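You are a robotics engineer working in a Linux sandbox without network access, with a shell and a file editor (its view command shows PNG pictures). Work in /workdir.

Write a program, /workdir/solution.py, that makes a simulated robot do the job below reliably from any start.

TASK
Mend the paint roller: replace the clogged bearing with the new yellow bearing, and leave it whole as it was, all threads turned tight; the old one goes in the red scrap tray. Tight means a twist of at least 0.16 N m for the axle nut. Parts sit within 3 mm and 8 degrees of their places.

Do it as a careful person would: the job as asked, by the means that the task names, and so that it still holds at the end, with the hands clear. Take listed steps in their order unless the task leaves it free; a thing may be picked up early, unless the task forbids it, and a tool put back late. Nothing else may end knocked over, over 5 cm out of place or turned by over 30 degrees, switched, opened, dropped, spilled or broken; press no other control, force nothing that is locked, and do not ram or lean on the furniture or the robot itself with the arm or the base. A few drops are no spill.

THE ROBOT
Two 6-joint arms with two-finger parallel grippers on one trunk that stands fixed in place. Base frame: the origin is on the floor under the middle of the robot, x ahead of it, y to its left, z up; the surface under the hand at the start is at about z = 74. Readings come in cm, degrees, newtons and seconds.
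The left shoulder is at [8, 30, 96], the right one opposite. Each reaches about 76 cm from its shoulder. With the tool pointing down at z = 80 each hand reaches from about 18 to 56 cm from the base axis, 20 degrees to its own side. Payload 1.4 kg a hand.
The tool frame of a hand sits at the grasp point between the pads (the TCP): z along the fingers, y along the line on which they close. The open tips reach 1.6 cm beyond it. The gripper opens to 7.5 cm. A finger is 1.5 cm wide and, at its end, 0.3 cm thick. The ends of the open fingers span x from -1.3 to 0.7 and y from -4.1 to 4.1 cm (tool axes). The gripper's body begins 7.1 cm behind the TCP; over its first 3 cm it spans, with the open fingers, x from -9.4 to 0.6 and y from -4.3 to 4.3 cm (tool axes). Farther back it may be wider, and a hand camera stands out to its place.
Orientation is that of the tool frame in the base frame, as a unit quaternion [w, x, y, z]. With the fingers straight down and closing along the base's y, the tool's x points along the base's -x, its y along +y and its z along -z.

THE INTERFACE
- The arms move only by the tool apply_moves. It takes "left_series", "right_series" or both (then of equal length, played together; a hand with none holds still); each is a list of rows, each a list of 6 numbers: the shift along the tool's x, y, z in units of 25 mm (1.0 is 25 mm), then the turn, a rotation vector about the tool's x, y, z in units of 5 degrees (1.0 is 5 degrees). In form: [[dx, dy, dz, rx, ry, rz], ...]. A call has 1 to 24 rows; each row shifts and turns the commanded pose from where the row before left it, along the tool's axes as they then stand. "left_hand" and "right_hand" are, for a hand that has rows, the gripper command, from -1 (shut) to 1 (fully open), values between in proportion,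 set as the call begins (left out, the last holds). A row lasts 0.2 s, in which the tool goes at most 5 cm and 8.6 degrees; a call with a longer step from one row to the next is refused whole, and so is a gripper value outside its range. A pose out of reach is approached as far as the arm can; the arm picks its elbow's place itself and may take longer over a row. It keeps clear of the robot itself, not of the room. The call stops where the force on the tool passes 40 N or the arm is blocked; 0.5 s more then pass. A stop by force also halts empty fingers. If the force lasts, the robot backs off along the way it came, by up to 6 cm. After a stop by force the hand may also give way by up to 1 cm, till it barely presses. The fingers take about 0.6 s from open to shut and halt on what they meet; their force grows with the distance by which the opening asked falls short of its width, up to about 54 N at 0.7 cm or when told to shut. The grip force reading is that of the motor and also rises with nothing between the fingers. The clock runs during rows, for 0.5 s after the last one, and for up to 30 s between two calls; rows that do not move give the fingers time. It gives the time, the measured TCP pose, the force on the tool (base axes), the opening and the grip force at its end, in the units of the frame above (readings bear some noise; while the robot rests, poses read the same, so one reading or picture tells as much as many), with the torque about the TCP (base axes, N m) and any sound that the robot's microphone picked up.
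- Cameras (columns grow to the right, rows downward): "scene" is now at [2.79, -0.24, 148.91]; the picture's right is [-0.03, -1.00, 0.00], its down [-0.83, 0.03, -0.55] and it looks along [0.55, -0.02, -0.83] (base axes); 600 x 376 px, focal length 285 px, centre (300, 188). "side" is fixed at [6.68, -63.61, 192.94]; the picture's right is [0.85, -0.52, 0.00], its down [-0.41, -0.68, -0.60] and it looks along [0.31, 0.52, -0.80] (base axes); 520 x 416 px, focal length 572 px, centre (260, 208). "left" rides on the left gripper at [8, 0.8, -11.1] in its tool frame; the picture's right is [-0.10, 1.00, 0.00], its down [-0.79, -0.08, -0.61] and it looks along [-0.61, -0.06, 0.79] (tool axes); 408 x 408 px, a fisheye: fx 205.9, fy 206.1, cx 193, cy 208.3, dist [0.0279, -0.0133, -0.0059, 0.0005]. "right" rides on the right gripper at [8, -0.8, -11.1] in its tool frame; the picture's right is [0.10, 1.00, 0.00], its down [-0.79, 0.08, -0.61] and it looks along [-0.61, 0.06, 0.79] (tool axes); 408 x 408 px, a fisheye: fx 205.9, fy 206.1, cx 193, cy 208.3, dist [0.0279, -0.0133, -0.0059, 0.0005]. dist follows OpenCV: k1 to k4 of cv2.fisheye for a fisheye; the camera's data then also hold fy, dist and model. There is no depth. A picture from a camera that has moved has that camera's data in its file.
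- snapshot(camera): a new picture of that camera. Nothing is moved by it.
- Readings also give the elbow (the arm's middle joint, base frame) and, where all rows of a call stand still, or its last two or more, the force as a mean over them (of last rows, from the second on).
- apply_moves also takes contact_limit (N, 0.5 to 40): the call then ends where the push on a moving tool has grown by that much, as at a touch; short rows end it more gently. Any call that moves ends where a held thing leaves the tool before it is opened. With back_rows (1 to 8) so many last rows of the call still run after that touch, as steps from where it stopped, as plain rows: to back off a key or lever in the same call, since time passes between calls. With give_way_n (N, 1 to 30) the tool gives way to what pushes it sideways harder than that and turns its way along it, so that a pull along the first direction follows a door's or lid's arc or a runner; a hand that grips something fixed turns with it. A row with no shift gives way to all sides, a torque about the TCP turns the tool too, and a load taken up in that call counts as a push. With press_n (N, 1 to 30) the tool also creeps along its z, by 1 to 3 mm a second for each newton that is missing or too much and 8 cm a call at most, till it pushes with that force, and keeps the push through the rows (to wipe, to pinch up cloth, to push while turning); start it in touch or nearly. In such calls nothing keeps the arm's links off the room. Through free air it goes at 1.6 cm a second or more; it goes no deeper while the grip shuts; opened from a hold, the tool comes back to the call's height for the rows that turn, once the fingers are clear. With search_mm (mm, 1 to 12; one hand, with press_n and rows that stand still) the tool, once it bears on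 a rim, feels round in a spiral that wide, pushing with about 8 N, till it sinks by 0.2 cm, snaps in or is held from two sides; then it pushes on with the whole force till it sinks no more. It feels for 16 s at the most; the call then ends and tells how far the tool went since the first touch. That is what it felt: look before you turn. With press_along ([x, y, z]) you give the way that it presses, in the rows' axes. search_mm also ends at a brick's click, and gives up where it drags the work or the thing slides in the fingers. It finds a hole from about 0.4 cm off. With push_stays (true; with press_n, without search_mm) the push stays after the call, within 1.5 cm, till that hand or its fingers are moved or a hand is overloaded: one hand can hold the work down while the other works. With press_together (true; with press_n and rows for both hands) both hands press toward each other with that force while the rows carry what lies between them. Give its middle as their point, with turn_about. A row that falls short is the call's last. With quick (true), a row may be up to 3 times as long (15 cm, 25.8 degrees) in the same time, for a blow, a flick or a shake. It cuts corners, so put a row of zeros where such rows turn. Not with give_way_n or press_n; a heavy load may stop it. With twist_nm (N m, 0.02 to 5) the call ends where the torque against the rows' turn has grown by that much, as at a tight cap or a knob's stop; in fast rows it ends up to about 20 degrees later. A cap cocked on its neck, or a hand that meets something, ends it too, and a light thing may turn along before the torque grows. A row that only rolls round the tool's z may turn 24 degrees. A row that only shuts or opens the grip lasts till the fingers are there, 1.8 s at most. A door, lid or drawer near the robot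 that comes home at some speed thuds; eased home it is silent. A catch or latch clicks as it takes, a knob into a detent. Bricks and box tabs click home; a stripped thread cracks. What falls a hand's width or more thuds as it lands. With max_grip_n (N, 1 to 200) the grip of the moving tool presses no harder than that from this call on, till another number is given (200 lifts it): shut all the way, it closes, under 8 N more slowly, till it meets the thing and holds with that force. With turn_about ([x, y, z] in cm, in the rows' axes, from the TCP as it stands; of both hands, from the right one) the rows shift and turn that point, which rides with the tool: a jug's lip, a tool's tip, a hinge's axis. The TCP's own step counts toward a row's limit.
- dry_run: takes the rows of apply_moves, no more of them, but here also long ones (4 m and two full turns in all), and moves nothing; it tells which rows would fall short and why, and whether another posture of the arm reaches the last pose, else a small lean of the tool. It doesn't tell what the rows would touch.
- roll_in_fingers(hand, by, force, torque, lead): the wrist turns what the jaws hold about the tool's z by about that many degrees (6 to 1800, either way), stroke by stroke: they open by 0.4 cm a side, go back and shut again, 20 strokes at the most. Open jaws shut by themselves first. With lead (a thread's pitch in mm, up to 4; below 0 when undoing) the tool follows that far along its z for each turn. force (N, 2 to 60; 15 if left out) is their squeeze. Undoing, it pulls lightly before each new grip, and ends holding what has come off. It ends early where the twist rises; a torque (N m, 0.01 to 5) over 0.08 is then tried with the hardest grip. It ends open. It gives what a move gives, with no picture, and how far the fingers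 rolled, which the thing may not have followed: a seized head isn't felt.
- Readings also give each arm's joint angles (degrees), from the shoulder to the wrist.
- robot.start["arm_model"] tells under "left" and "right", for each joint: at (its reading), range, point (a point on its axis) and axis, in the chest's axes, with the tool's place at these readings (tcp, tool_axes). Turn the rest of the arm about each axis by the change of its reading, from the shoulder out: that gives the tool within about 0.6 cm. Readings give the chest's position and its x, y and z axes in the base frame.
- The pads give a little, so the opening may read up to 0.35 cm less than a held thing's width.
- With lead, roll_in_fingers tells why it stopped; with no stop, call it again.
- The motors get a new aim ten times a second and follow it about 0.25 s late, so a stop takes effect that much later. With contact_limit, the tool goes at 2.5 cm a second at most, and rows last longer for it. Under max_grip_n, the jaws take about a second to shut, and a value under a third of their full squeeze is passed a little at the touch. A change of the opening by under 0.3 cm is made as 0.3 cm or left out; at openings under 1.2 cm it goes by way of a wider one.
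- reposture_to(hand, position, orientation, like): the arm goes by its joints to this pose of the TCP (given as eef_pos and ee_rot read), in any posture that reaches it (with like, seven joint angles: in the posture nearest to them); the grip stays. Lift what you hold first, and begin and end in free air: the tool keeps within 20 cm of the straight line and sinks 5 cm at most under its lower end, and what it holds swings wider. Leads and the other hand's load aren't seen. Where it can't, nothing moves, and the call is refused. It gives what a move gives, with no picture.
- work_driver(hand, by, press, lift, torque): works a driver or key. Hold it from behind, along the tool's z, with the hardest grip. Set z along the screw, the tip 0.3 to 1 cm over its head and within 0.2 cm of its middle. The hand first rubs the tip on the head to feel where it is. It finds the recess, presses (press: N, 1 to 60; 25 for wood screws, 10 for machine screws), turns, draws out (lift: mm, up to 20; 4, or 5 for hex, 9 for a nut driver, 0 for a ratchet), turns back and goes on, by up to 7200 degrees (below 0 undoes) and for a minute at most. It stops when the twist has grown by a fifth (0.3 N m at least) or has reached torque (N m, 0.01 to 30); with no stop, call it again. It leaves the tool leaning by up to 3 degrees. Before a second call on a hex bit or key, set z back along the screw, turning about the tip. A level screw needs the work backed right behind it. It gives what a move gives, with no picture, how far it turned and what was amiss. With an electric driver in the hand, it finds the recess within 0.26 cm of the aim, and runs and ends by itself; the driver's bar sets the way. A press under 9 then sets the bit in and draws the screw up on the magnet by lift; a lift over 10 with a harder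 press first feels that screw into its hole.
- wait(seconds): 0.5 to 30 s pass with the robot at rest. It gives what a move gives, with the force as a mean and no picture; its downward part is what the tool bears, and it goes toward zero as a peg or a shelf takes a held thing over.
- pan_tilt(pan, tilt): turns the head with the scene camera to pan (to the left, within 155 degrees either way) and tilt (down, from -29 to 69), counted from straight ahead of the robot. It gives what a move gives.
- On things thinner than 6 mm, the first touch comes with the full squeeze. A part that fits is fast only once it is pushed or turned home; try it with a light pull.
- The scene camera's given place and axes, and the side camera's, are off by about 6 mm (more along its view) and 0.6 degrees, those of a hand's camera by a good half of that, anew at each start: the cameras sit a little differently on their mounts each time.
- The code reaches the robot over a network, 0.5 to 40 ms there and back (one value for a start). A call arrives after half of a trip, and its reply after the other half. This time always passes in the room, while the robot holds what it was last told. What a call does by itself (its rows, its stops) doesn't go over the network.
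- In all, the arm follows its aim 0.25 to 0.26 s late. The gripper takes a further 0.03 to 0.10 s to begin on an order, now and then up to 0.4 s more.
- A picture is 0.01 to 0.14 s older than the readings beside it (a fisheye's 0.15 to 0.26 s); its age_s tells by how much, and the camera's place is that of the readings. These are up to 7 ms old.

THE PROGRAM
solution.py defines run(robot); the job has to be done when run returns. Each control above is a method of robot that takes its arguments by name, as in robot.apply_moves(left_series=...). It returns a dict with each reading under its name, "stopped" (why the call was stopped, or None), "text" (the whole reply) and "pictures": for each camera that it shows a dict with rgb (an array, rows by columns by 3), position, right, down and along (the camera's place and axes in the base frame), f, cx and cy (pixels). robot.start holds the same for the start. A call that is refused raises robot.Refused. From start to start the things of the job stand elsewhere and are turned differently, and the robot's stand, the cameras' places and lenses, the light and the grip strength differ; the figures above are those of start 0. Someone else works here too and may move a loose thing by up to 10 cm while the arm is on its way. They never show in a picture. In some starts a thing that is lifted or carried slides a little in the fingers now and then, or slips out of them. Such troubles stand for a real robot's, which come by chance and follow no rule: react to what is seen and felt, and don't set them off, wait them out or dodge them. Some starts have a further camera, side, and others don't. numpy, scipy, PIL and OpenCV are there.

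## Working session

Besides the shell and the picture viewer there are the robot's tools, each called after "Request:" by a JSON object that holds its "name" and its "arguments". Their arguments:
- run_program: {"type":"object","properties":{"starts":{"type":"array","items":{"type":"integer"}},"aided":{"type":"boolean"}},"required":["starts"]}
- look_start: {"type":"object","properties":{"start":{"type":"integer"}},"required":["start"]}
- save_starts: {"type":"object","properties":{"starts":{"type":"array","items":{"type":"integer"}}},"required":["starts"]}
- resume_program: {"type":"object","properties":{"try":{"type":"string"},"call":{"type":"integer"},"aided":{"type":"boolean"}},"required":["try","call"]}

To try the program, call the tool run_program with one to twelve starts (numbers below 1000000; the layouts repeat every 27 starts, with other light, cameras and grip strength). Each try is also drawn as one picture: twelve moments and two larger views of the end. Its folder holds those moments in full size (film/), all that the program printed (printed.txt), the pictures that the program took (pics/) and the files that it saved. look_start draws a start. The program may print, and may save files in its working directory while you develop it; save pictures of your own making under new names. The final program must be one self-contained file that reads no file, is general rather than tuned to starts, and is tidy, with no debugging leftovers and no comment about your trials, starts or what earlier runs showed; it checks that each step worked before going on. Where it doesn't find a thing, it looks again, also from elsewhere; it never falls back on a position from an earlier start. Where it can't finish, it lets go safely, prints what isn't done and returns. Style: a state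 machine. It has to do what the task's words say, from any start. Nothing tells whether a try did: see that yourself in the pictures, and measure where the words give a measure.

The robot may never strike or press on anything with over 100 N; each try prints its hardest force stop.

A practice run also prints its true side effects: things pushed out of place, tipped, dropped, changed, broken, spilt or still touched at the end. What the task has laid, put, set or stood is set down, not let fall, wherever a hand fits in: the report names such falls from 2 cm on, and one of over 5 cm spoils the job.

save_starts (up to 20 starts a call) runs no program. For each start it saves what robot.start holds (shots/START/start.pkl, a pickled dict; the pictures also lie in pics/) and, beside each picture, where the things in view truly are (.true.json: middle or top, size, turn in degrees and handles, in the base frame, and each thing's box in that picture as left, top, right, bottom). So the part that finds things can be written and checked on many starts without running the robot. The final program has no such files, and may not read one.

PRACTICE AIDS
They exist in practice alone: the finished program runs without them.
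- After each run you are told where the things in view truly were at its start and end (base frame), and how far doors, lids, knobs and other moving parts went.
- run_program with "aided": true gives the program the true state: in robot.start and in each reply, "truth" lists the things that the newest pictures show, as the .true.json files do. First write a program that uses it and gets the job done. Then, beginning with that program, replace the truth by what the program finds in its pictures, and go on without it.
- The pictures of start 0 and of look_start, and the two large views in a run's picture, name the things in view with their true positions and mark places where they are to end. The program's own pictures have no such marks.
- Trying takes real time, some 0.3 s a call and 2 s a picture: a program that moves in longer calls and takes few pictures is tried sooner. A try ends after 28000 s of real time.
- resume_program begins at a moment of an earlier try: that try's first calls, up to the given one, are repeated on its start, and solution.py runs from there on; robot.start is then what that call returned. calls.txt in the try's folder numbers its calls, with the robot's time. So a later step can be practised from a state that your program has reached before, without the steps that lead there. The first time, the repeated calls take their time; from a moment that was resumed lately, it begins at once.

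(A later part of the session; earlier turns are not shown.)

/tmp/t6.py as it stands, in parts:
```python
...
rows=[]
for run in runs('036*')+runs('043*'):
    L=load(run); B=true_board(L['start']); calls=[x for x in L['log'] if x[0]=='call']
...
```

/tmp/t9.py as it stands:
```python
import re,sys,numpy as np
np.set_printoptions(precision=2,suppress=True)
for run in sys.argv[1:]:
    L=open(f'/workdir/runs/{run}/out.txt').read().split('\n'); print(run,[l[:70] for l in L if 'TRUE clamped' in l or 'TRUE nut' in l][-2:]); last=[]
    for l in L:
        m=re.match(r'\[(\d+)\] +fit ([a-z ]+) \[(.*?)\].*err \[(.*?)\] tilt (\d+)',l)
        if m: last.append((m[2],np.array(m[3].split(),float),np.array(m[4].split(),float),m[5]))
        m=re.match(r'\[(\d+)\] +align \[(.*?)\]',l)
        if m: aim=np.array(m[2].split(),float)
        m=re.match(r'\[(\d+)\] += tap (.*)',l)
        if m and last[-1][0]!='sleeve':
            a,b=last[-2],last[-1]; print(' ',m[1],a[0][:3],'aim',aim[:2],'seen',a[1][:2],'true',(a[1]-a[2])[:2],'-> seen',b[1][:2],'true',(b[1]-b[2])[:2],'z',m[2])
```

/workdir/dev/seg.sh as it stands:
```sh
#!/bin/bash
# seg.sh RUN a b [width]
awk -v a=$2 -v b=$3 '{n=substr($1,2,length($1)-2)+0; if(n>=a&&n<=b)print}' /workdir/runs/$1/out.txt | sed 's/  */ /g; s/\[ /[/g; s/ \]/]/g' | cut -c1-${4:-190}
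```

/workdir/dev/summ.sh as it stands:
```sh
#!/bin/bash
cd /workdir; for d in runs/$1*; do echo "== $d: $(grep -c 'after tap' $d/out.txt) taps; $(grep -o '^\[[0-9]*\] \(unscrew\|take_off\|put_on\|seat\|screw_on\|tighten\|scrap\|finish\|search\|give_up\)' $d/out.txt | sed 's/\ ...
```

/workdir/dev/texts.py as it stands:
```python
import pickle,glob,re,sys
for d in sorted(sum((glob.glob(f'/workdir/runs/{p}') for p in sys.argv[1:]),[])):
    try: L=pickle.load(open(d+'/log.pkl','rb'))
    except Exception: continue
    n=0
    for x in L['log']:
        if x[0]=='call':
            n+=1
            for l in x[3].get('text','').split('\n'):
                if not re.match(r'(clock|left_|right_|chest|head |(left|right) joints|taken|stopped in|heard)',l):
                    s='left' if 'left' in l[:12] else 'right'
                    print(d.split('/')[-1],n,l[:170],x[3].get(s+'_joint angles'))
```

Request:
{"name": "run_program", "arguments": {"starts": [53,245,300,304,308,313,318,320,322,298,310,305], "aided": true}}

```text
start 53: the program ran to its end; ended at 1246 s after 779 calls; force stops 0; side effects: none; picture: runs/044_start53/film.png
truly, at the start (base frame, cm): new yellow bearing middle [53.9, 5.4, 75.7], turned 112.0 degrees; short roller sleeve middle [48.0, 23.0, 83.3], turned -90.0 degrees; black end bearing middle [48.0, 23.0, 88.3], turned -90.0 degrees; axle nut middle [48.0, 23.0, 89.7], turned -90.0 degrees; clogged bearing middle [48.0, 23.0, 78.7], turned -90.0 degrees; roller scrap top [56.0, -28.5, 75.3], turned -90.0 degrees; red scrap tray middle [56.0, -28.5, 76.0], turned -90.0 degrees; clamped roller frame middle [55.7, 23.0, 82.6], turned -90.0 degrees; roller work board middle [57.0, -3.0, 74.4], turned -90.0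 degrees; wax pot middle [79.7, 32.0, 77.1], turned -90.0 degrees; green touch-up pot middle [79.7, 24.0, 77.5], turned -90.0 degrees
truly, at the end (base frame, cm): new yellow bearing middle [48.0, 23.1, 78.7], turned 32.0 degrees; short roller sleeve middle [48.0, 23.0, 83.3], turned -96.0 degrees; black end bearing middle [48.0, 23.1, 88.3], turned -76.0 degrees; axle nut middle [48.0, 23.0, 89.7], turned -148.0 degrees; clogged bearing middle [55.6, -28.8, 76.1], turned -8.0 degrees; roller scrap top [56.0, -28.5, 75.3], turned -90.0 degrees; red scrap tray middle [56.0, -28.5, 76.0], turned -90.0 degrees; clamped roller frame middle [55.8, 23.0, 82.6], turned -90.0 degrees

start 245: the program ran to its end; ended at 1284 s after 836 calls; force stops 0; side effects: none; picture: runs/044_start245/film.png
truly, at the start (base frame, cm): new yellow bearing middle [40.6, 7.6, 75.7], turned -43.0 degrees; short roller sleeve middle [48.0, 18.0, 83.3], turned -90.0 degrees; black end bearing middle [48.0, 18.0, 88.3], turned -90.0 degrees; axle nut middle [48.0, 18.0, 89.7], turned -90.0 degrees; clogged bearing middle [48.0, 18.0, 78.7], turned -90.0 degrees; roller scrap top [56.0, -33.5, 75.3], turned -90.0 degrees; red scrap tray middle [56.0, -33.5, 76.0], turned -90.0 degrees; clamped roller frame middle [55.7, 18.0, 82.6], turned -90.0 degrees; roller work board middle [57.0, -8.0, 74.4], turned -90.0 degrees; wax pot middle [79.7, 27.0, 77.1], turned -90.0 degrees; green touch-up pot middle [79.7, 19.0, 77.5], turned -90.0 degrees
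truly, at the end (base frame, cm): new yellow bearing middle [48.0, 18.0, 78.7], turned -102.0 degrees; short roller sleeve middle [47.9, 18.0, 83.3], turned -97.0 degrees; black end bearing middle [48.0, 18.1, 88.3], turned -84.0 degrees; axle nut middle [48.0, 18.0, 89.7], turned -130.0 degrees; clogged bearing middle [55.4, -33.8, 76.1], turned -135.0 degrees; roller scrap top [56.0, -33.5, 75.3], turned -90.0 degrees; red scrap tray middle [56.0, -33.5, 76.0], turned -90.0 degrees; clamped roller frame middle [55.8, 18.0, 82.6], turned -90.0 degrees

start 300: the program ran to its end; ended at 1312 s after 857 calls; force stops 0; side effects: none; picture: runs/044_start300/film.png
truly, at the start (base frame, cm): new yellow bearing middle [44.4, -0.1, 75.7], turned 132.0 degrees; short roller sleeve middle [48.0, 18.0, 83.3], turned -90.0 degrees; black end bearing middle [48.0, 18.0, 88.3], turned -90.0 degrees; axle nut middle [48.0, 18.0, 89.7], turned -90.0 degrees; clogged bearing middle [48.0, 18.0, 78.7], turned -90.0 degrees; roller scrap top [56.0, -33.5, 75.3], turned -90.0 degrees; red scrap tray middle [56.0, -33.5, 76.0], turned -90.0 degrees; clamped roller frame middle [55.7, 18.0, 82.6], turned -90.0 degrees; roller work board middle [57.0, -8.0, 74.4], turned -90.0 degrees; wax pot middle [79.7, 27.0, 77.1], turned -90.0 degrees; green touch-up pot middle [79.7, 19.0, 77.5], turned -90.0 degrees
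truly, at the end (base frame, cm): new yellow bearing middle [48.0, 18.0, 78.7], turned 157.0 degrees; short roller sleeve middle [48.0, 18.0, 83.3], turned -120.0 degrees; black end bearing middle [48.0, 18.0, 88.3], turned -84.0 degrees; axle nut middle [48.0, 18.0, 89.7], turned -151.0 degrees; clogged bearing middle [56.0, -33.7, 76.1], turned 160.0 degrees; roller scrap top [56.0, -33.5, 75.3], turned -90.0 degrees; red scrap tray middle [56.0, -33.5, 76.0], turned -90.0 degrees; clamped roller frame middle [55.7, 18.0, 82.6], turned -90.0 degrees

start 304: the program ran to its end; ended at 1295 s after 839 calls; force stops 0; side effects: none; picture: runs/044_start304/film.png
truly, at the start (base frame, cm): new yellow bearing middle [52.2, 12.8, 75.7], turned -102.0 degrees; short roller sleeve middle [48.0, 23.0, 83.3], turned -90.0 degrees; black end bearing middle [48.0, 23.0, 88.3], turned -90.0 degrees; axle nut middle [48.0, 23.0, 89.7], turned -90.0 degrees; clogged bearing middle [48.0, 23.0, 78.7], turned -90.0 degrees; roller scrap top [56.0, -28.5, 75.3], turned -90.0 degrees; red scrap tray middle [56.0, -28.5, 76.0], turned -90.0 degrees; clamped roller frame middle [55.7, 23.0, 82.6], turned -90.0 degrees; roller work board middle [57.0, -3.0, 74.4], turned -90.0 degrees; wax pot middle [79.7, 32.0, 77.1], turned -90.0 degrees; green touch-up pot middle [79.7, 24.0, 77.5], turned -90.0 degrees
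truly, at the end (base frame, cm): new yellow bearing middle [48.0, 22.9, 78.7], turned 92.0 degrees; short roller sleeve middle [48.0, 22.7, 83.3], turned -145.0 degrees; black end bearing middle [48.0, 22.8, 88.3], turned -78.0 degrees; axle nut middle [48.0, 22.8, 89.7], turned -151.0 degrees; clogged bearing middle [56.0, -28.7, 76.1], turned -143.0 degrees; roller scrap top [56.0, -28.5, 75.3], turned -90.0 degrees; red scrap tray middle [56.0, -28.5, 76.0], turned -90.0 degrees; clamped roller frame middle [55.7, 22.9, 82.6], turned -89.0 degrees

start 308: the program ran to its end; ended at 1293 s after 805 calls; force stops 0; side effects: none; picture: runs/044_start308/film.png
truly, at the start (base frame, cm): new yellow bearing middle [49.4, 22.6, 75.7], turned 21.0 degrees; short roller sleeve middle [48.0, 33.0, 83.3], turned -90.0 degrees; black end bearing middle [48.0, 33.0, 88.3], turned -90.0 degrees; axle nut middle [48.0, 33.0, 89.7], turned -90.0 degrees; clogged bearing middle [48.0, 33.0, 78.7], turned -90.0 degrees; roller scrap top [56.0, -18.5, 75.3], turned -90.0 degrees; red scrap tray middle [56.0, -18.5, 76.0], turned -90.0 degrees; roller work board middle [57.0, 7.0, 74.4], turned -90.0 degrees
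truly, at the end (base frame, cm): new yellow bearing middle [48.0, 33.0, 78.7], turned -102.0 degrees; short roller sleeve middle [48.0, 32.9, 83.3], turned -84.0 degrees; black end bearing middle [48.0, 33.0, 88.3], turned -110.0 degrees; axle nut middle [48.0, 33.0, 89.7], turned -136.0 degrees; clogged bearing middle [55.5, -19.5, 76.1], turned 44.0 degrees; roller scrap top [56.0, -18.5, 75.3], turned -90.0 degrees; red scrap tray middle [56.0, -18.5, 76.0], turned -90.0 degrees

start 313: the program ran to its end; ended at 1369 s after 917 calls; force stops 0; side effects: none; picture: runs/044_start313/film.png
truly, at the start (base frame, cm): new yellow bearing middle [48.0, -2.5, 75.7], turned 119.0 degrees; short roller sleeve middle [48.0, 18.0, 83.3], turned -90.0 degrees; black end bearing middle [48.0, 18.0, 88.3], turned -90.0 degrees; axle nut middle [48.0, 18.0, 89.7], turned -90.0 degrees; clogged bearing middle [48.0, 18.0, 78.7], turned -90.0 degrees; roller scrap top [56.0, -33.5, 75.3], turned -90.0 degrees; red scrap tray middle [56.0, -33.5, 76.0], turned -90.0 degrees; clamped roller frame middle [55.7, 18.0, 82.6], turned -90.0 degrees; roller work board middle [57.0, -8.0, 74.4], turned -90.0 degrees; wax pot middle [79.7, 27.0, 77.1], turned -90.0 degrees; green touch-up pot middle [79.7, 19.0, 77.5], turned -90.0 degrees
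truly, at the end (base frame, cm): new yellow bearing middle [48.0, 18.0, 78.7], turned 128.0 degrees; short roller sleeve middle [47.9, 18.0, 83.3], turned -97.0 degrees; black end bearing middle [48.0, 18.0, 88.3], turned -83.0 degrees; axle nut middle [48.0, 18.0, 89.7], turned -150.0 degrees; clogged bearing middle [55.8, -33.6, 76.1], turned 66.0 degrees; roller scrap top [56.0, -33.5, 75.3], turned -90.0 degrees; red scrap tray middle [56.0, -33.5, 76.0], turned -90.0 degrees; clamped roller frame middle [55.8, 18.0, 82.6], turned -90.0 degrees

start 318: the program ran to its end; ended at 1429 s after 959 calls; force stops 0; side effects: none; picture: runs/044_start318/film.png
truly, at the start (base frame, cm): new yellow bearing middle [54.1, 5.5, 75.7], turned -114.0 degrees; short roller sleeve middle [48.0, 18.0, 83.3], turned -90.0 degrees; black end bearing middle [48.0, 18.0, 88.3], turned -90.0 degrees; axle nut middle [48.0, 18.0, 89.7], turned -90.0 degrees; clogged bearing middle [48.0, 18.0, 78.7], turned -90.0 degrees; roller scrap top [56.0, -33.5, 75.3], turned -90.0 degrees; red scrap tray middle [56.0, -33.5, 76.0], turned -90.0 degrees; clamped roller frame middle [55.7, 18.0, 82.6], turned -90.0 degrees; roller work board middle [57.0, -8.0, 74.4], turned -90.0 degrees; wax pot middle [79.7, 27.0, 77.1], turned -90.0 degrees; green touch-up pot middle [79.7, 19.0, 77.5], turned -90.0 degrees
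truly, at the end (base frame, cm): new yellow bearing middle [48.0, 18.0, 78.7], turned 120.0 degrees; short roller sleeve middle [47.9, 18.0, 83.3], turned -96.0 degrees; black end bearing middle [48.0, 18.0, 88.3], turned -84.0 degrees; axle nut middle [48.0, 18.0, 89.7], turned -129.0 degrees; clogged bearing middle [55.3, -33.5, 76.1], turned -12.0 degrees; roller scrap top [56.0, -33.5, 75.3], turned -90.0 degrees; red scrap tray middle [56.0, -33.5, 76.0], turned -90.0 degrees; clamped roller frame middle [55.8, 18.0, 82.6], turned -90.0 degrees

start 320: the program ran to its end; ended at 1282 s after 787 calls; force stops 0; side effects: none; picture: runs/044_start320/film.png
truly, at the start (base frame, cm): new yellow bearing middle [51.9, 3.9, 75.7], turned 60.0 degrees; short roller sleeve middle [48.0, 23.0, 83.3], turned -90.0 degrees; black end bearing middle [48.0, 23.0, 88.3], turned -90.0 degrees; axle nut middle [48.0, 23.0, 89.7], turned -90.0 degrees; clogged bearing middle [48.0, 23.0, 78.7], turned -90.0 degrees; roller scrap top [56.0, -28.5, 75.3], turned -90.0 degrees; red scrap tray middle [56.0, -28.5, 76.0], turned -90.0 degrees; clamped roller frame middle [55.7, 23.0, 82.6], turned -90.0 degrees; roller work board middle [57.0, -3.0, 74.4], turned -90.0 degrees; wax pot middle [79.7, 32.0, 77.1], turned -90.0 degrees; green touch-up pot middle [79.7, 24.0, 77.5], turned -90.0 degrees
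truly, at the end (base frame, cm): new yellow bearing middle [47.9, 23.0, 78.7], turned -55.0 degrees; short roller sleeve middle [47.9, 23.0, 83.3], turned -98.0 degrees; black end bearing middle [48.0, 23.0, 88.3], turned -77.0 degrees; axle nut middle [48.0, 23.0, 89.7], turned 148.0 degrees; clogged bearing middle [55.6, -28.7, 76.1], turned -7.0 degrees; roller scrap top [56.0, -28.5, 75.3], turned -90.0 degrees; red scrap tray middle [56.0, -28.5, 76.0], turned -90.0 degrees; clamped roller frame middle [55.7, 23.0, 82.6], turned -90.0 degrees

start 322: the program ran to its end; ended at 1261 s after 805 calls; force stops 0; side effects: none; picture: runs/044_start322/film.png
truly, at the start (base frame, cm): new yellow bearing middle [45.2, -4.6, 75.7], turned 104.0 degrees; short roller sleeve middle [48.0, 18.0, 83.3], turned -90.0 degrees; black end bearing middle [48.0, 18.0, 88.3], turned -90.0 degrees; axle nut middle [48.0, 18.0, 89.7], turned -90.0 degrees; clogged bearing middle [48.0, 18.0, 78.7], turned -90.0 degrees; roller scrap top [56.0, -33.5, 75.3], turned -90.0 degrees; red scrap tray middle [56.0, -33.5, 76.0], turned -90.0 degrees; clamped roller frame middle [55.7, 18.0, 82.6], turned -90.0 degrees; roller work board middle [57.0, -8.0, 74.4], turned -90.0 degrees; wax pot middle [79.7, 27.0, 77.1], turned -90.0 degrees; green touch-up pot middle [79.7, 19.0, 77.5], turned -90.0 degrees
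truly, at the end (base frame, cm): new yellow bearing middle [48.0, 18.0, 78.7], turned -22.0 degrees; short roller sleeve middle [47.9, 18.0, 83.3], turned -78.0 degrees; black end bearing middle [48.0, 18.1, 88.3], turned -85.0 degrees; axle nut middle [48.0, 18.0, 89.7], turned -132.0 degrees; clogged bearing middle [56.1, -33.8, 76.1], turned -56.0 degrees; roller scrap top [56.0, -33.5, 75.3], turned -90.0 degrees; red scrap tray middle [56.0, -33.5, 76.0], turned -90.0 degrees; clamped roller frame middle [55.8, 18.0, 82.6], turned -90.0 degrees

start 298: the program ran to its end; ended at 1274 s after 814 calls; force stops 0; side effects: none; picture: runs/044_start298/film.png
truly, at the start (base frame, cm): new yellow bearing middle [47.5, 13.1, 75.7], turned 167.0 degrees; short roller sleeve middle [48.0, 23.0, 83.3], turned -90.0 degrees; black end bearing middle [48.0, 23.0, 88.3], turned -90.0 degrees; axle nut middle [48.0, 23.0, 89.7], turned -90.0 degrees; clogged bearing middle [48.0, 23.0, 78.7], turned -90.0 degrees; roller scrap top [56.0, -28.5, 75.3], turned -90.0 degrees; red scrap tray middle [56.0, -28.5, 76.0], turned -90.0 degrees; clamped roller frame middle [55.7, 23.0, 82.6], turned -90.0 degrees; roller work board middle [57.0, -3.0, 74.4], turned -90.0 degrees; wax pot middle [79.7, 32.0, 77.1], turned -90.0 degrees; green touch-up pot middle [79.7, 24.0, 77.5], turned -90.0 degrees
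truly, at the end (base frame, cm): new yellow bearing middle [48.1, 23.0, 78.7], turned 172.0 degrees; short roller sleeve middle [47.9, 22.9, 83.3], turned -116.0 degrees; black end bearing middle [48.0, 23.0, 88.3], turned -77.0 degrees; axle nut middle [48.0, 23.0, 89.7], turned -158.0 degrees; clogged bearing middle [56.0, -28.7, 76.1], turned -102.0 degrees; roller scrap top [56.0, -28.5, 75.3], turned -90.0 degrees; red scrap tray middle [56.0, -28.5, 76.0], turned -90.0 degrees; clamped roller frame middle [55.8, 23.0, 82.6], turned -90.0 degrees

start 310: the program ran to its end; ended at 1499 s after 979 calls; force stops 0; side effects: none; picture: runs/044_start310/film.png
truly, at the start (base frame, cm): new yellow bearing middle [29.1, -16.9, 75.7], turned 135.0 degrees; short roller sleeve middle [46.7, -7.1, 83.3], turned -135.0 degrees; black end bearing middle [46.7, -7.1, 88.3], turned -135.0 degrees; axle nut middle [46.7, -7.1, 89.7], turned -135.0 degrees; clogged bearing middle [46.7, -7.1, 78.7], turned -135.0 degrees; roller scrap top [15.9, -49.1, 75.3], turned -135.0 degrees; roller work board middle [34.6, -31.8, 74.4], turned -135.0 degrees; clamped roller frame middle [52.1, -12.6, 82.6], turned -135.0 degrees; roller leaflet middle [54.3, -58.8, 87.3], turned -129.0 degrees; green touch-up pot middle [69.8, -28.8, 77.5], turned -135.0 degrees; red scrap tray middle [15.9, -49.1, 76.0], turned -135.0 degrees; wax pot middle [75.4, -23.1, 77.1], turned -135.0 degrees; orange touch-up pot middle [76.9, -35.9, 77.5], turned -135.0 degrees; touch-up goods board middle [79.7, -33.0, 74.4], turned -135.0 degrees; blue touch-up pot middle [82.5, -30.2, 77.5], turned -135.0 degrees
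truly, at the end (base frame, cm): new yellow bearing middle [46.6, -7.1, 78.7], turned -167.0 degrees; short roller sleeve middle [46.6, -7.2, 83.3], turned -145.0 degrees; black end bearing middle [46.7, -7.1, 88.4], turned -122.0 degrees; axle nut middle [46.6, -7.1, 89.7], turned 166.0 degrees; clogged bearing middle [15.8, -48.9, 76.1], turned -166.0 degrees; roller scrap top [15.9, -49.2, 75.3], turned -135.0 degrees; red scrap tray middle [15.9, -49.2, 76.0], turned -135.0 degrees; roller leaflet middle [54.3, -58.8, 87.3], turned -129.0 degrees; roller work board middle [34.7, -31.8, 74.4], turned -135.0 degrees; yellow duster middle [30.6, -84.6, 76.3], its own corners [[28.9, -72.7, 74.1], [25.1, -80.7, 74.1], [18.1, -86.6, 74.6], [38.4, -85.7, 74.1]], 26% lying open; clamped roller frame middle [52.1, -12.6, 82.6], turned -135.0 degrees

start 305: the program ran to its end; ended at 1334 s after 828 calls; force stops 0; side effects: none; picture: runs/044_start305/film.png
truly, at the start (base frame, cm): new yellow bearing middle [42.9, 15.9, 75.7], turned -112.0 degrees; short roller sleeve middle [43.0, 28.0, 83.3], turned -90.0 degrees; black end bearing middle [43.0, 28.0, 88.3], turned -90.0 degrees; axle nut middle [43.0, 28.0, 89.7], turned -90.0 degrees; clogged bearing middle [43.0, 28.0, 78.7], turned -90.0 degrees; roller scrap top [51.0, -23.5, 75.3], turned -90.0 degrees; red scrap tray middle [51.0, -23.5, 76.0], turned -90.0 degrees; roller work board middle [52.0, 2.0, 74.4], turned -90.0 degrees
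truly, at the end (base frame, cm): new yellow bearing middle [43.0, 28.0, 78.7], turned 178.0 degrees; short roller sleeve middle [43.0, 28.1, 83.3], turned -93.0 degrees; black end bearing middle [43.0, 28.1, 88.3], turned -72.0 degrees; axle nut middle [43.0, 28.0, 89.7], turned 154.0 degrees; clogged bearing middle [50.9, -23.9, 76.1], turned -71.0 degrees; roller scrap top [51.0, -23.5, 75.3], turned -90.0 degrees; red scrap tray middle [51.0, -23.5, 76.0], turned -90.0 degrees
```

```bash
cd /workdir; dev/summ.sh 044 6 | cut -c1-210; python3 dev/texts.py '044*' 2>&1 | tail -15 | cut -c1-200; diff -rq src old/src_044
```

```text
== runs/044_start245: 5 taps; 25sea 28uns 206tak 237tak 290tak 324put 384sea 408put 449sea 474put 530sea 543put 598scr 735tig 756scr 833fin 
== runs/044_start298: 6 taps; 24sea 27uns 194tak 224tak 267tak 300put 359sea 385put 431sea 450put 481sea 520put 572scr 710tig 750scr 811fin 
== runs/044_start300: 4 taps; 25sea 28uns 230tak 261tak 327tak 366put 406sea 425put 488sea 505put 542sea 567put 598scr 767tig 788scr 854fin 
[766] STOPPED stopped in row 23 (left hand): the held thing left the tool; the commanded pose is now the measured one
== runs/044_start304: 4 taps; 24sea 27uns 205tak 238tak 279tak 312put 385sea 409put 459sea 474put 510sea 549put 580scr 731tig 755scr 836fin 
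[730] STOPPED stopped in row 8 (left hand): the held thing left the tool; the commanded pose is now the measured one
== runs/044_start305: 4 taps; 25sea 28uns 218tak 252tak 298tak 333put 377sea 390put 436sea 454put 483sea 522put 557scr 714tig 741scr 825fin 
[713] STOPPED stopped in row 18 (left hand): the held thing left the tool; the commanded pose is now the measured one
== runs/044_start308: 4 taps; 25sea 28uns 212tak 244tak 295tak 331put 373sea 394put 435sea 448put 513sea 526put 572scr 713tig 736scr 802fin 
== runs/044_start310: 7 taps; 25sea 28uns 238tak 274tak 309tak 343put 497sea 535put 580sea 601put 630sea 643put 733scr 901tig 930sea 930scr 975fin 
[900] STOPPED stopped in row 24 (right hand): the held thing left the tool; the commanded pose is now the measured one
[919] Trouble: the sleeve or the nut is not seen on the axle.
== runs/044_start313: 11 taps; 25sea 28uns 190tak 221tak 265tak 301put 371sea 387put 431sea 448put 556sea 595put 684scr 830tig 852scr 914fin 
[829] STOPPED stopped in row 8 (left hand): the held thing left the tool; the commanded pose is now the measured one
== runs/044_start318: 8 taps; 25sea 28uns 246tak 280tak 320tak 354put 502sea 515put 559sea 584put 638sea 677put 708scr 844tig 876scr 956fin 
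== runs/044_start320: 4 taps; 24sea 27uns 228tak 259tak 300tak 336put 368sea 392put 438sea 450put 486sea 525put 559scr 695tig 714scr 784fin 
[348] STOPPED stopped in row 2 (left hand): the held thing left the tool; the commanded pose is now the measured one
== runs/044_start322: 4 taps; 25sea 28uns 193tak 223tak 264tak 301put 344sea 358put 427sea 439put 495sea 495put 564scr 701tig 736scr 802fin 
[475] STOPPED stopped in row 1 (left hand): the held thing left the tool; the commanded pose is now the measured one
[476] Trouble: the left arm was stopped: stopped in row 1 (left hand): the held thing left the tool; the commanded pose is now the
== runs/044_start53: 4 taps; 24sea 27uns 215tak 246tak 287tak 321put 404sea 418put 454sea 471put 508sea 521put 560scr 692tig 712scr 776fin 
```

```bash
cd /workdir; sed -i "s/runs('036\*')+runs('043\*')/runs('044*')/" /tmp/t6.py; python3 /tmp/t6.py | cut -c1-170; for d in runs/044*; do echo $d $(awk '/ tighten$/{t=1} t&&/after turn_wrist/{l=$0} /centre_sleeve/{print l; t=0}' $d/out.txt | grep -o "T \[[^]]*\]") pinches $(awk '/centre_sleeve/{t=1} /scrap/{t=0} t&&/after shut/{n++} END{print n+0}' $d/out.txt) press $(grep -c " press " $d/out.txt) lowagree $(grep -c "low board" $d/out.txt); done
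```

```text
044_start245 sl:nut 82 sl:end 108 sl:sle 61 sl:clo 53 al:new 67 al:sle 59 al:end 110 al:nut 82 ar:clo 71 sr:clo 64
044_start298 sl:nut 73 sl:end 102 sl:sle 48 sl:clo 59 al:new 85 al:sle 49 al:end 102 al:nut 74 ar:clo 68 sr:clo 58
044_start300 sl:nut 88 sl:end 102 sl:sle 63 sl:clo 49 al:new 76 al:sle 65 al:end 102 al:nut 89 ar:clo 88 sr:clo 62
044_start304 sl:nut 74 sl:end 102 sl:sle 102 sl:clo 53 al:new 46 al:sle 99 al:end 102 al:nut 73 ar:clo 70 sr:clo 67
044_start305 sl:nut 85 sl:end 111 sl:sle 60 sl:clo 55 al:new 63 al:sle 60 al:end 110 al:nut 85 ar:clo 84 sr:clo 84
044_start308 sl:nut 64 sl:end 95 sl:sle 60 sl:clo 58 al:new 96 al:sle 57 al:end 94 al:nut 63 ar:clo 67 sr:clo 50
044_start310 sr:nut 133 sr:end 114 sr:sle 90 sr:clo 119 ar:new 118 ar:sle 91 ar:end 112 ar:nut 133 ar:clo 119 sr:clo 150
044_start313 sl:nut 75 sl:end 104 sl:sle 60 sl:clo 43 al:new 42 al:sle 60 al:end 103 al:nut 76 ar:clo 82 sr:clo 57
044_start318 sl:nut 74 sl:end 103 sl:sle 91 sl:clo 54 al:new 45 al:sle 90 al:end 101 al:nut 74 ar:clo 82 sr:clo 65
044_start320 sl:nut 69 sl:end 99 sl:sle 95 sl:clo 61 al:new 52 al:sle 95 al:end 99 al:nut 69 ar:clo 70 sr:clo 63
044_start322 sl:nut 67 sl:end 97 sl:sle 65 sl:clo 78 al:new 43 al:sle 63 al:end 97 al:nut 67 ar:clo 55 sr:clo 52
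044_start53 sl:nut 66 sl:end 98 sl:sle 94 sl:clo 57 al:new 55 sl:new 68 al:new 55 al:sle 94 al:end 97 al:nut 67 ar:clo 74 sr:clo 62
38 44 3 xyerr [0.15 0.31 0.35] dz [0.1  0.11 0.14 0.18 0.19] agree [0.89 0.91 0.98]
44 50 6 xyerr [0.12 0.27 0.28] dz [-0.2  -0.14  0.08  0.2   0.23] agree [0.63 0.68 0.96]
50 60 17 xyerr [0.11 0.19 0.2 ] dz [-0.73 -0.7  -0.1   0.3   0.3 ] agree [0.5  0.77 0.89]
60 180 96 xyerr [0.24 0.4  0.73] dz [-0.88 -0.8  -0.24  0.17  0.38] agree [0.37 0.61 0.78]
runs/044_start245 T [0.06, 0.05, 0.39] pinches 0 press 0 lowagree 6
runs/044_start298 T [0.05, 0.09, 0.36] pinches 1 press 0 lowagree 1
runs/044_start300 T [-0.02, 0.01, 0.54] pinches 0 press 0 lowagree 1
runs/044_start304 T [0.02, 0.09, 0.44] pinches 0 press 0 lowagree 0
runs/044_start305 T [0.12, 0.09, 0.12] pinches 0 press 0 lowagree 0
runs/044_start308 T [0.08, 0.13, 0.43] pinches 0 press 0 lowagree 0
runs/044_start310 T [0.09, 0.02, 0.37] pinches 0 press 0 lowagree 4
runs/044_start313 T [0.06, -0.02, 0.49] pinches 0 press 0 lowagree 0
runs/044_start318 T [0.07, 0.09, 0.38] pinches 1 press 0 lowagree 0
runs/044_start320 T [0.15, 0.12, 0.35] pinches 0 press 0 lowagree 1
runs/044_start322 T [0.04, -0.08, 0.43] pinches 0 press 0 lowagree 0
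runs/044_start53 T [0.07, 0.11, 0.35] pinches 0 press 0 lowagree 10
```

```bash
cd /workdir; dev/seg.sh 044_start305 705 741 150 | grep -v "settle"; dev/seg.sh 044_start310 914 931 170; dev/seg.sh 044_start322 456 478 170
```

```text
[712] after shut tcp [-0.12 -0.16 16.15] lag [-0. -0.3 -0. -0. -0. 0.] F [0.0, -0.1, 0.3] T [-0.03, -0.04, -0.01] w 2.58 17.3
[713] STOPPED stopped in row 18 (left hand): the held thing left the tool; the commanded pose is now the measured one
[714] tighten
[719] fit end bearing [-0.13 0.1 12.89] tilt 0.1 moved [-0.11 0.08 -0.01] agree 0.86 col 0.92 | err [-0.13 0.1 0.04] tilt 0 foot 12.9
[719] fit nut [-0.14 0.05 14.02] tilt 0.1 moved [-0.01 -0.05 0.01] agree 0.86 col 0.81 | err [-0.14 0.05 -0.03] tilt 0 foot 14.0
[719] fit nut [-0.13 0.04 14.] tilt 0.0 moved [-0.11 0.02 -0.01] agree 0.88 col 0.82 | err [-0.13 0.04 -0.05] tilt 0 foot 14.0
[719] = measure_nut 0.02
[721] after turn_wrist tcp [-0.24 -0.03 16.62] lag [-0.2 -0.3 0.4 0.4 0.6 0.5] F [1.4, -0.2, -0.9] T [-0.08, -0.05, -0.04] w 3.81 0.0
[726] after shut tcp [-0.3 -0.15 16.03] lag [-0. 0.1 -0.3 0. 0. 0.] F [-1.4, -0.9, 0.5] T [0.01, -0.05, -0.04] w 2.58 46.8
[727] after turn_wrist tcp [-0.3 -0.02 16.06] lag [-0.1 -0.6 -0. -0.4 -0.5 -1.3] F [4.6, -1.4, 0.0] T [0.22, 0.2, 0.16] w 2.58 46.4
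[728] after turn_wrist tcp [-0.29 -0.11 16.04] lag [0. -0.6 0. -0.4 -0.5 -2.2] F [4.4, -1.1, -0.1] T [0.06, 0.1, 0.29] w 2.58 46.5
[729] after turn_wrist tcp [-0.31 -0.17 16.05] lag [0.1 -0.6 -0. -0.4 -0.4 -2.1] F [4.4, -1.3, 0.5] T [0.02, 0.1, 0.26] w 2.58 45.8
[730] after turn_wrist tcp [-0.29 -0.2 16.06] lag [0.1 -0.6 -0. -0.3 -0.6 -2.4] F [3.8, -0.1, 0.3] T [0.06, 0.15, 0.27] w 2.58 45.6
[731] after turn_wrist tcp [-0.26 -0.18 16.06] lag [0.1 -0.6 -0. -0.2 -0.6 -2.1] F [4.4, -0.7, -0.9] T [0.05, 0.15, 0.26] w 2.55 44.6
[732] after turn_wrist tcp [-0.24 -0.15 16.04] lag [0.1 -0.5 -0.1 -0.1 -0.4 -1.4] F [3.4, -0.8, 0.8] T [0.07, 0.12, 0.24] w 2.55 44.1
[733] after turn_wrist tcp [-0.23 -0.16 16.04] lag [0.1 -0.6 -0.1 -0.1 -0.4 -1.3] F [0.9, 0.0, -0.2] T [0.08, 0.11, 0.23] w 2.52 42.8
[734] after turn_wrist tcp [-0.19 -0.15 16.03] lag [0.1 -0.6 -0.1 0. -0.4 -1.] F [-0.4, 0.0, -0.6] T [0.12, 0.09, 0.12] w 2.52 42.2
[734] let_go nut [-0.13 0.04 14.01]
[739] fit end bearing [-0.14 0.09 12.89] tilt 0.1 moved [-0.13 0.06 -0.01] agree 0.94 col 0.90 | err [-0.14 -0.01 0.04] tilt 0 foot 12.9
[739] fit nut [-0.14 0.04 14.02] tilt 0.1 moved [0. -0.05 0.01] agree 0.83 col 0.88 | err [-0.14 0.04 -0.03] tilt 0 foot 14.0
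[739] fit nut [-0.13 0.03 14.01] tilt 0.1 moved [-0.12 0. -0.01] agree 0.80 col 0.89 | err [-0.13 0.03 -0.04] tilt 0 foot 14.0
[739] = measure_nut 0.02
[739] centre_sleeve
[741] fit nut [-0.14 0.05 14.01] tilt 0.1 moved [-0.11 0.02 -0.01] agree 0.81 col 0.88 | err [-0.14 0.05 -0.04] tilt 0 foot 14.0
[741] fit sleeve [-0.08 0.13 3.49] tilt 0.2 moved [-0.05 0.1 -0.01] agree 0.94 col 0.95 | err [-0.09 0.04 0.04] tilt 0 foot 3.5
[741] scrap
[741] park
[741] travel [-23.61 33.36 22.3]
[917] fit end bearing [0.04 0.03 12.91] tilt 0.0 moved [0.06 0.04 0.01] agree 0.90 col 0.64 | err [-0.05 0.01 -0.04] tilt 0 foot 12.9
[917] fit nut [-0.01 0.02 14.09] tilt 0.0 moved [-0.05 -0.01 0.09] agree 0.75 col 0.23 | err [-0.03 0.07 0.04] tilt 0 foot 14.0
[917] fit nut [-0.02 0.04 14.06] tilt 0.1 moved [0.01 0.05 0.01] agree 0.77 col 0.23 | err [-0.04 0.09 0.01] tilt 0 foot 14.0
[917] = measure_nut 0.09
[917] centre_sleeve
[919] fit nut [-0.02 0.05 14.05] tilt 0.0 moved [0.01 0.06 0.01] agree 0.80 col 0.26 | err [-0.04 0.1 0.] tilt 0 foot 14.0
[919] Trouble: the sleeve or the nut is not seen on the axle.
[920] TRUE clogged bearing [1.15 -14.33 0.8] tilt 0 foot 0.0 | believed [1.04 -14.18 0.]
[920] TRUE new bearing [0.02 -0.05 3.9] tilt 0 foot 3.0 | believed [-0.08 0.05 3.]
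[920] TRUE sleeve [0.09 -0.12 8.4] tilt 0 foot 3.5 | believed [0.07 -0.09 3.5]
[920] TRUE end bearing [0.09 0.02 13.5] tilt 0 foot 12.9 | believed [0.04 0.03 12.9]
[920] TRUE nut [0.02 -0.05 14.8] tilt 0 foot 14.0 | believed [-0.03 -0.01 14.04]
[920] recover
[920] inspect
[920] park
[920] travel [-2.72 -9.03 21.25]
[924] park
[924] travel [-2.72 -9.03 21.25]
[927] fit nut [0.04 -0.09 14.06] tilt 0.0 moved [0.02 0.14 0.01] agree 0.88 col 0.65 | err [0.02 -0.04 0.01] tilt 0 foot 14.0
[927] = seen_on_axle True
[927] travel [3. -15.73 21.25]
[930] fit clogged bearing [1.1 -14.37 -0.01] tilt 0.0 moved [0.06 -0.19 -0.01] agree 0.71 col 1.00 | err [-0.05 -0.04 0.04] tilt 0 foot 0.0
[930] search
[930] scrap
[930] park
[930] locate_tray right
[930] travel [7.06 -48.52 21.25]
[456] fit end bearing [-2.82 13.09 -0.88] tilt 0.0 moved [0.07 0.04 0.02] agree 1.00 col 1.00 | err [0.08 -0.31 -0.03] tilt 0 foot -0.9
[457] after carry part [-2.92 12.94 1.35] lag [0.1 -1.3 -0.4 0.4 -0.2 -0.] F [0.1, 1.1, -1.9] T [0.02, -0.05, -0.03] w 4.26 17.0
[459] fit end bearing [-2.98 12.99 1.33] tilt 0.6 moved [-0.01 -0. 0.01] agree 1.00 col 1.00 | err [0.02 -0.31 -0.02] tilt 0 foot 1.3
[459] travel [-0.2 -0.1 18.94]
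[463] fit end bearing [0.04 0.06 16.66] tilt 0.4 moved [-0. 0.01 0.01] agree 1.00 col 0.98 | err [-0.16 0.06 0.11] tilt 0 foot 16.6
[463] slip_over [-0.14 -0.01] 15.25 -18.133531502622255
[464] after carry part [-0.12 -0.12 15.36] lag [0.2 -1.6 1.1 -0.9 -0.2 0.2] F [6.0, -0.1, 0.5] T [0.04, 0.06, -0.06] w 4.26 17.0
[464] align [-0.1 -0.02 15.55] 0.06 3
[470] settle 6 calls [0.02 0.11 0.19] -> [0. -0.03 -0.03] 0.8 deg
[472] fit end bearing [-0.16 -0.1 15.63] tilt 0.5 moved [-0.01 0. 0.01] agree 0.96 col 0.95 | err [-0.16 0.11 0.08] tilt 0 foot 15.5
[475] STOPPED stopped in row 1 (left hand): the held thing left the tool; the commanded pose is now the measured one
[476] Trouble: the left arm was stopped: stopped in row 1 (left hand): the held thing left the tool; the commanded pose is now the measured one.
[477] TRUE clogged bearing [-3.9 -16.2 0.8] tilt 0 foot 0.0 | believed [-3.93 -16.04 0.]
[477] TRUE new bearing [0. 0. 3.8] tilt 0 foot 3.0 | believed [0.04 -0. 3.]
[477] TRUE sleeve [0. -0.1 8.4] tilt 0 foot 3.5 | believed [-0.1 -0.04 3.5]
[477] TRUE end bearing [0. 0. 13.4] tilt 0 foot 12.9 | believed [-0.16 -0.1 15.63]
[477] TRUE nut [4.9 13.2 -0.2] tilt 0 foot -0.9 | believed [4.84 12.9 -0.9]
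[477] recover
```

```bash
cd /workdir; for s in 245 53 308 320; do echo == $s; grep "fit \(nut\|end bearing\) \[ *-\?[0-9.]* *1[1-4]\." runs/044_start$s/out.txt | sed 's/  */ /g; s/\[ /[/g; s/ \]/]/g; s/tilt [0-9.]* moved/mv/' | cut -c1-140 | head -14; done; python3 /tmp/t9.py 044_start310 044_start313 044_start318
```

```text
== 245
[197] fit nut [5.05 12.5 1.39] mv [0.03 0.01 -0.01] agree 1.00 col 0.92 | err [-0.05 -0.29 -0.16] tilt 0 foot 1.6
[201] fit nut [4.8 12.8 -1.03] mv [-0. -0. 0.01] agree 1.00 col 0.93 | err [0.01 -0.39 -0.18] tilt 0 foot -0.9
[206] fit nut [4.72 12.92 -0.92] mv [-0.08 0.11 -0.02] agree 0.91 col 0.95 | err [-0.08 -0.28 0.03] tilt 0 foot -0.9
[228] fit end bearing [-2.47 12.8 1.83] mv [-0.01 -0.02 0.03] agree 1.00 col 1.00 | err [0.02 -0.3 -0.12] tilt 1 foot 1.9
[232] fit end bearing [-3.29 13.07 -1.06] mv [-0.03 0. 0.02] agree 0.93 col 1.00 | err [-0.09 -0.23 -0.21] tilt 0 foot -0.9
[237] fit end bearing [-3.28 13.08 -0.88] mv [0.01 0.01 0.02] agree 0.97 col 1.00 | err [-0.08 -0.22 0.07] tilt 0 foot -0.9
[479] fit end bearing [-3.57 13.45 -0.93] mv [-0.28 0.37 -0.03] agree 0.96 col 1.00 | err [-0.37 0.15 0.02] tilt 0 foot -0.9
[483] fit end bearing [-3.6 13.48 -0.93] mv [-0.03 0.03 -0.03] agree 0.96 col 1.00 | err [-0.4 0.18 0.02] tilt 0 foot -0.9
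[489] fit end bearing [-3.38 13.4 -0.9] mv [0.22 -0.08 0.] agree 0.92 col 1.00 | err [-0.28 0.2 -0.05] tilt 0 foot -0.9
[492] fit end bearing [-3.11 13.11 1.78] mv [0.02 -0.01 -0.01] agree 0.96 col 1.00 | err [-0.11 -0.18 0.13] tilt 1 foot 1.6
[548] fit nut [4.53 12.86 -0.94] mv [-0.2 -0.06 -0.04] agree 0.98 col 0.92 | err [-0.27 -0.34 0.01] tilt 0 foot -0.9
[552] fit nut [4.6 12.81 -0.93] mv [0.07 -0.05 -0.03] agree 0.97 col 0.94 | err [-0.2 -0.39 0.02] tilt 0 foot -0.9
[557] fit nut [4.54 12.92 -0.94] mv [-0.06 0.11 -0.04] agree 1.00 col 0.89 | err [-0.26 -0.48 -0.09] tilt 0 foot -0.9
[560] fit nut [4.58 13.05 1.09] mv [0.04 -0.01 -0.04] agree 1.00 col 0.92 | err [-0.21 -0.35 0.04] tilt 0 foot 1.1
== 53
[206] fit nut [4.76 12.57 1.19] mv [0.02 0.01 -0.] agree 1.00 col 0.93 | err [0.07 -0.22 -0.16] tilt 1 foot 1.3
[210] fit nut [4.75 12.87 -1.11] mv [0. -0. -0.01] agree 1.00 col 0.99 | err [0.06 -0.33 -0.26] tilt 1 foot -0.9
[215] fit nut [4.66 12.94 -0.93] mv [-0.1 0.07 -0.03] agree 1.00 col 0.88 | err [-0.04 -0.26 0.02] tilt 0 foot -0.9
[237] fit end bearing [-2.84 12.68 1.66] mv [0. -0.01 0.] agree 0.93 col 1.00 | err [-0.04 -0.22 -0.19] tilt 1 foot 1.8
[241] fit end bearing [-3.08 13.09 -1.06] mv [-0.02 -0.01 0.01] agree 0.94 col 1.00 | err [-0.08 -0.21 -0.21] tilt 1 foot -0.9
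[246] fit end bearing [-3.06 12.99 -0.93] mv [0.02 -0.11 -0.03] agree 0.96 col 1.00 | err [-0.06 -0.31 0.02] tilt 0 foot -0.9
[476] fit end bearing [-3.09 13.07 -0.93] mv [-0.03 0.08 -0.03] agree 1.00 col 1.00 | err [-0.09 -0.23 0.02] tilt 0 foot -0.9
[480] fit end bearing [-3.04 12.99 -0.93] mv [0.05 -0.07 -0.03] agree 0.92 col 1.00 | err [-0.04 -0.31 0.02] tilt 0 foot -0.9
[486] fit end bearing [-2.95 12.98 -0.92] mv [0.09 -0.01 -0.02] agree 0.94 col 1.00 | err [0.05 -0.32 -0.07] tilt 0 foot -0.9
[489] fit end bearing [-3.01 13.04 1.58] mv [0.03 0. -0.02] agree 0.96 col 1.00 | err [-0. -0.35 -0.07] tilt 0 foot 1.6
[526] fit nut [4.55 12.97 -0.93] mv [-0.1 0.03 -0.03] agree 0.98 col 0.90 | err [-0.14 -0.23 0.02] tilt 0 foot -0.9
[530] fit nut [4.59 12.91 -0.94] mv [0.04 -0.06 -0.04] agree 0.97 col 0.92 | err [-0.11 -0.29 0.01] tilt 0 foot -0.9
[539] fit nut [4.59 12.91 -0.93] mv [-0. 0. -0.03] agree 0.93 col 0.83 | err [-0.11 -0.39 -0.08] tilt 0 foot -0.9
[542] fit nut [4.48 12.93 1.01] mv [0.04 -0.01 -0.04] agree 1.00 col 0.93 | err [-0.01 -0.27 -0.04] tilt 1 foot 1.1
== 308
[203] fit nut [4.74 12.59 1.28] mv [0.03 0.02 -0.02] agree 1.00 col 0.89 | err [0.05 -0.21 -0.17] tilt 1 foot 1.4
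[207] fit nut [4.84 12.84 -1.1] mv [0.02 0.01 -0.01] agree 0.97 col 0.99 | err [0.05 -0.26 -0.25] tilt 1 foot -0.9
[212] fit nut [4.73 12.87 -0.93] mv [-0.11 0.04 -0.03] agree 1.00 col 0.88 | err [-0.07 -0.23 0.02] tilt 0 foot -0.9
[235] fit end bearing [-2.67 12.76 1.55] mv [0.03 0. -0.01] agree 0.92 col 1.00 | err [0.13 -0.14 -0.3] tilt 1 foot 1.8
[239] fit end bearing [-3. 12.85 -1.07] mv [-0.01 0. -0.] agree 0.94 col 0.99 | err [0.2 -0.26 -0.22] tilt 1 foot -0.9
[244] fit end bearing [-3.13 12.87 -0.93] mv [-0.14 0.03 -0.03] agree 0.93 col 1.00 | err [0.07 -0.23 0.02] tilt 0 foot -0.9
[453] fit end bearing [-3.23 12.87 -0.94] mv [-0.1 -0.01 -0.04] agree 0.93 col 1.00 | err [-0.03 -0.23 0.01] tilt 0 foot -0.9
[457] fit end bearing [-3.19 12.83 -0.94] mv [0.04 -0.04 -0.04] agree 0.97 col 0.99 | err [0.01 -0.27 0.01] tilt 0 foot -0.9
[467] fit end bearing [-3.13 12.87 -0.94] mv [0.06 0.04 -0.04] agree 1.00 col 0.99 | err [0.07 -0.23 -0.09] tilt 0 foot -0.9
[470] fit end bearing [-3.35 12.82 1.09] mv [0.03 0.01 -0.03] agree 1.00 col 1.00 | err [0.06 -0.18 -0.06] tilt 0 foot 1.2
[532] fit nut [4.67 12.91 -0.93] mv [-0.06 0.04 -0.03] agree 0.97 col 0.88 | err [-0.13 -0.19 0.02] tilt 0 foot -0.9
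[536] fit nut [4.68 12.84 -0.94] mv [0.02 -0.07 -0.04] agree 0.97 col 0.90 | err [-0.12 -0.26 0.01] tilt 0 foot -0.9
[542] fit nut [4.68 12.76 -0.94] mv [0. -0.08 -0.04] agree 0.95 col 0.90 | err [-0.11 -0.34 -0.09] tilt 0 foot -0.9
[545] fit nut [4.52 12.75 0.81] mv [0.05 -0. -0.05] agree 1.00 col 0.88 | err [-0.07 -0.24 -0.04] tilt 0 foot 0.9
== 320
[219] fit nut [4.67 12.7 1.32] mv [0.02 0.02 -0.01] agree 1.00 col 0.94 | err [-0.02 -0.29 -0.03] tilt 0 foot 1.4
[223] fit nut [4.82 12.94 -0.98] mv [0.01 0.01 -0.01] agree 0.97 col 0.98 | err [0.03 -0.36 -0.13] tilt 0 foot -0.9
[228] fit nut [4.77 12.94 -0.93] mv [-0.06 0. -0.03] agree 0.98 col 0.92 | err [-0.03 -0.36 0.02] tilt 0 foot -0.9
[250] fit end bearing [-2.82 12.77 1.59] mv [-0.01 -0. 0.01] agree 0.94 col 1.00 | err [0.08 -0.33 -0.16] tilt 1 foot 1.7
[254] fit end bearing [-3.07 13.03 -1.01] mv [-0.03 -0.01 0.02] agree 1.00 col 1.00 | err [0.13 -0.37 -0.16] tilt 1 foot -0.9
[259] fit end bearing [-3.18 13.06 -0.92] mv [-0.11 0.03 -0.02] agree 0.99 col 1.00 | err [0.02 -0.34 0.03] tilt 0 foot -0.9
[455] fit end bearing [-3.23 13.15 -0.92] mv [-0.05 0.09 -0.02] agree 0.91 col 1.00 | err [-0.03 -0.25 0.03] tilt 0 foot -0.9
[459] fit end bearing [-3.15 13.12 -0.9] mv [0.08 -0.04 -0.] agree 0.95 col 1.00 | err [0.05 -0.28 0.05] tilt 0 foot -0.9
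[466] fit end bearing [-3.13 13.16 -0.91] mv [0.02 0.04 -0.01] agree 0.94 col 1.00 | err [0.07 -0.34 -0.06] tilt 0 foot -0.9
[469] fit end bearing [-3.16 13.15 1.46] mv [0.02 -0. -0.01] agree 1.00 col 1.00 | err [0.05 -0.35 -0.09] tilt 0 foot 1.5
[530] fit nut [4.66 12.96 -0.93] mv [-0.11 0.02 -0.03] agree 0.95 col 0.87 | err [-0.14 -0.34 0.02] tilt 0 foot -0.9
[534] fit nut [4.69 12.95 -0.93] mv [0.03 -0.02 -0.03] agree 1.00 col 0.89 | err [-0.11 -0.35 0.02] tilt 0 foot -0.9
[544] fit nut [4.74 13.02 -0.92] mv [0.05 0.07 -0.02] agree 1.00 col 0.97 | err [-0.06 -0.38 -0.07] tilt 0 foot -0.9
[547] fit nut [4.62 13.03 1.44] mv [0.02 -0. -0.02] agree 1.00 col 0.95 | err [0.02 -0.27 -0.01] tilt 0 foot 1.5
044_start310 ['[979]    TRUE nut [ 0.02 -0.05 14.8 ] tilt 0 foot 14.0 | believed [ 0.', '[979]    TRUE clamped roller frame [ 7.8  -0.05  7.7 ]']
  413 new aim [-0.22 -0.06] seen [-0.18 -0.04] true [-0.16 -0.1 ] -> seen [-0.06  0.02] true [-0.07 -0.03] z 15.01
  451 new aim [-0.27 -0.01] seen [-0.2   0.02] true [-0.22 -0.04] -> seen [-0.21 -0.03] true [-0.22 -0.05] z 15.3
  497 new aim [-0.21 -0.15] seen [-0.18 -0.16] true [-0.09 -0.19] -> seen [-0.01 -0.03] true [ 0.01 -0.13] z 14.6
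  630 end aim [ 0.  -0.2] seen [-0.04 -0.07] true [ 0.02 -0.06] -> seen [-0.02  0.04] true [ 0.02 -0.05] z 14.47
  715 nut aim [-0.02 -0.16] seen [-0.11 -0.18] true [-0.12 -0.17] -> seen [-0.13 -0.23] true [-0.12 -0.32] z 15.33
  733 nut aim [-0.07 -0.11] seen [-0.03 -0.08] true [-0.05 -0.1 ] -> seen [0.05 0.04] true [ 0.03 -0.04] z 14.85
044_start313 ['[917]    TRUE nut [ 0.   0.  14.8] tilt 0 foot 14.0 | believed [-0.1  ', '[917]    TRUE clamped roller frame [7.8 0.  7.7]']
  371 new aim [-0.1   0.02] seen [-0.02  0.11] true [0.07 0.13] -> seen [-0.08  0.05] true [-0.06  0.03] z 14.39
  504 end aim [-0.08 -0.04] seen [0.02 0.1 ] true [0.19 0.01] -> seen [0.1  0.09] true [0.29 0.01] z 15.41
  522 end aim [-0.13  0.01] seen [-0.15  0.  ] true [ 0.09 -0.11] -> seen [ 0.03 -0.04] true [ 0.2 -0.1] z 15.42
  547 end aim [-0.07 -0.14] seen [-0.1  -0.19] true [ 0.1 -0.3] -> seen [-0.1  -0.18] true [ 0.09 -0.3 ] z 15.42
  556 end aim [-0.01  0.06] seen [-0.04  0.05] true [0.2  0.01] -> seen [-0.25  0.12] true [-0.02  0.01] z 14.27
  627 nut aim [0.02 0.09] seen [0.07 0.05] true [ 0.3  -0.01] -> seen [0.08 0.04] true [ 0.3  -0.11] z 15.41
  643 nut aim [-0.03  0.14] seen [0.01 0.15] true [0.21 0.11] -> seen [0.06 0.14] true [0.3 0. ] z 15.39
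  661 nut aim [ 0.03 -0.01] seen [ 0.01 -0.01] true [ 0.21 -0.11] -> seen [0.02 0.02] true [ 0.2 -0.1] z 15.37
  674 nut aim [0.1  0.18] seen [0.09 0.23] true [0.3 0.1] -> seen [0.13 0.23] true [0.29 0.11] z 15.37
  684 nut aim [-0.12  0.06] seen [-0.12  0.04] true [0.1 0. ] -> seen [-0.19  0.05] true [-0.01 -0.01] z 14.85
044_start318 ['[959]    TRUE nut [ 0.   0.  14.8] tilt 0 foot 14.0 | believed [-0.05 ', '[959]    TRUE clamped roller frame [7.8 0.  7.7]']
  417 new aim [-0.13 -0.02] seen [-0.1  -0.22] true [-0.08 -0.22] -> seen [-0.1  -0.18] true [-0.09 -0.23] z 15.24
  436 new aim [-0.18  0.03] seen [-0.15 -0.08] true [-0.09 -0.08] -> seen [-0.11 -0.05] true [-0.1  -0.09] z 14.99
  456 new aim [-0.12 -0.12] seen [-0.11 -0.13] true [-0.09 -0.2 ] -> seen [-0.06 -0.13] true [ 0.01 -0.1 ] z 15.21
  502 new aim [-0.05  0.07] seen [-0.03  0.1 ] true [0.04 0.12] -> seen [-0.07  0.04] true [-0.08  0.02] z 14.72
  627 end aim [-0.03  0.07] seen [-0.    0.12] true [ 0.21 -0.01] -> seen [0.05 0.12] true [0.21 0.  ] z 15.49
  638 end aim [-0.08  0.12] seen [-0.06  0.11] true [ 0.1  -0.01] -> seen [-0.23  0.16] true [-0.11  0.  ] z 14.6
  708 nut aim [-0.04  0.14] seen [-0.02  0.17] true [0.11 0.09] -> seen [-0.16  0.07] true [-0.01 -0.01] z 14.83
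```

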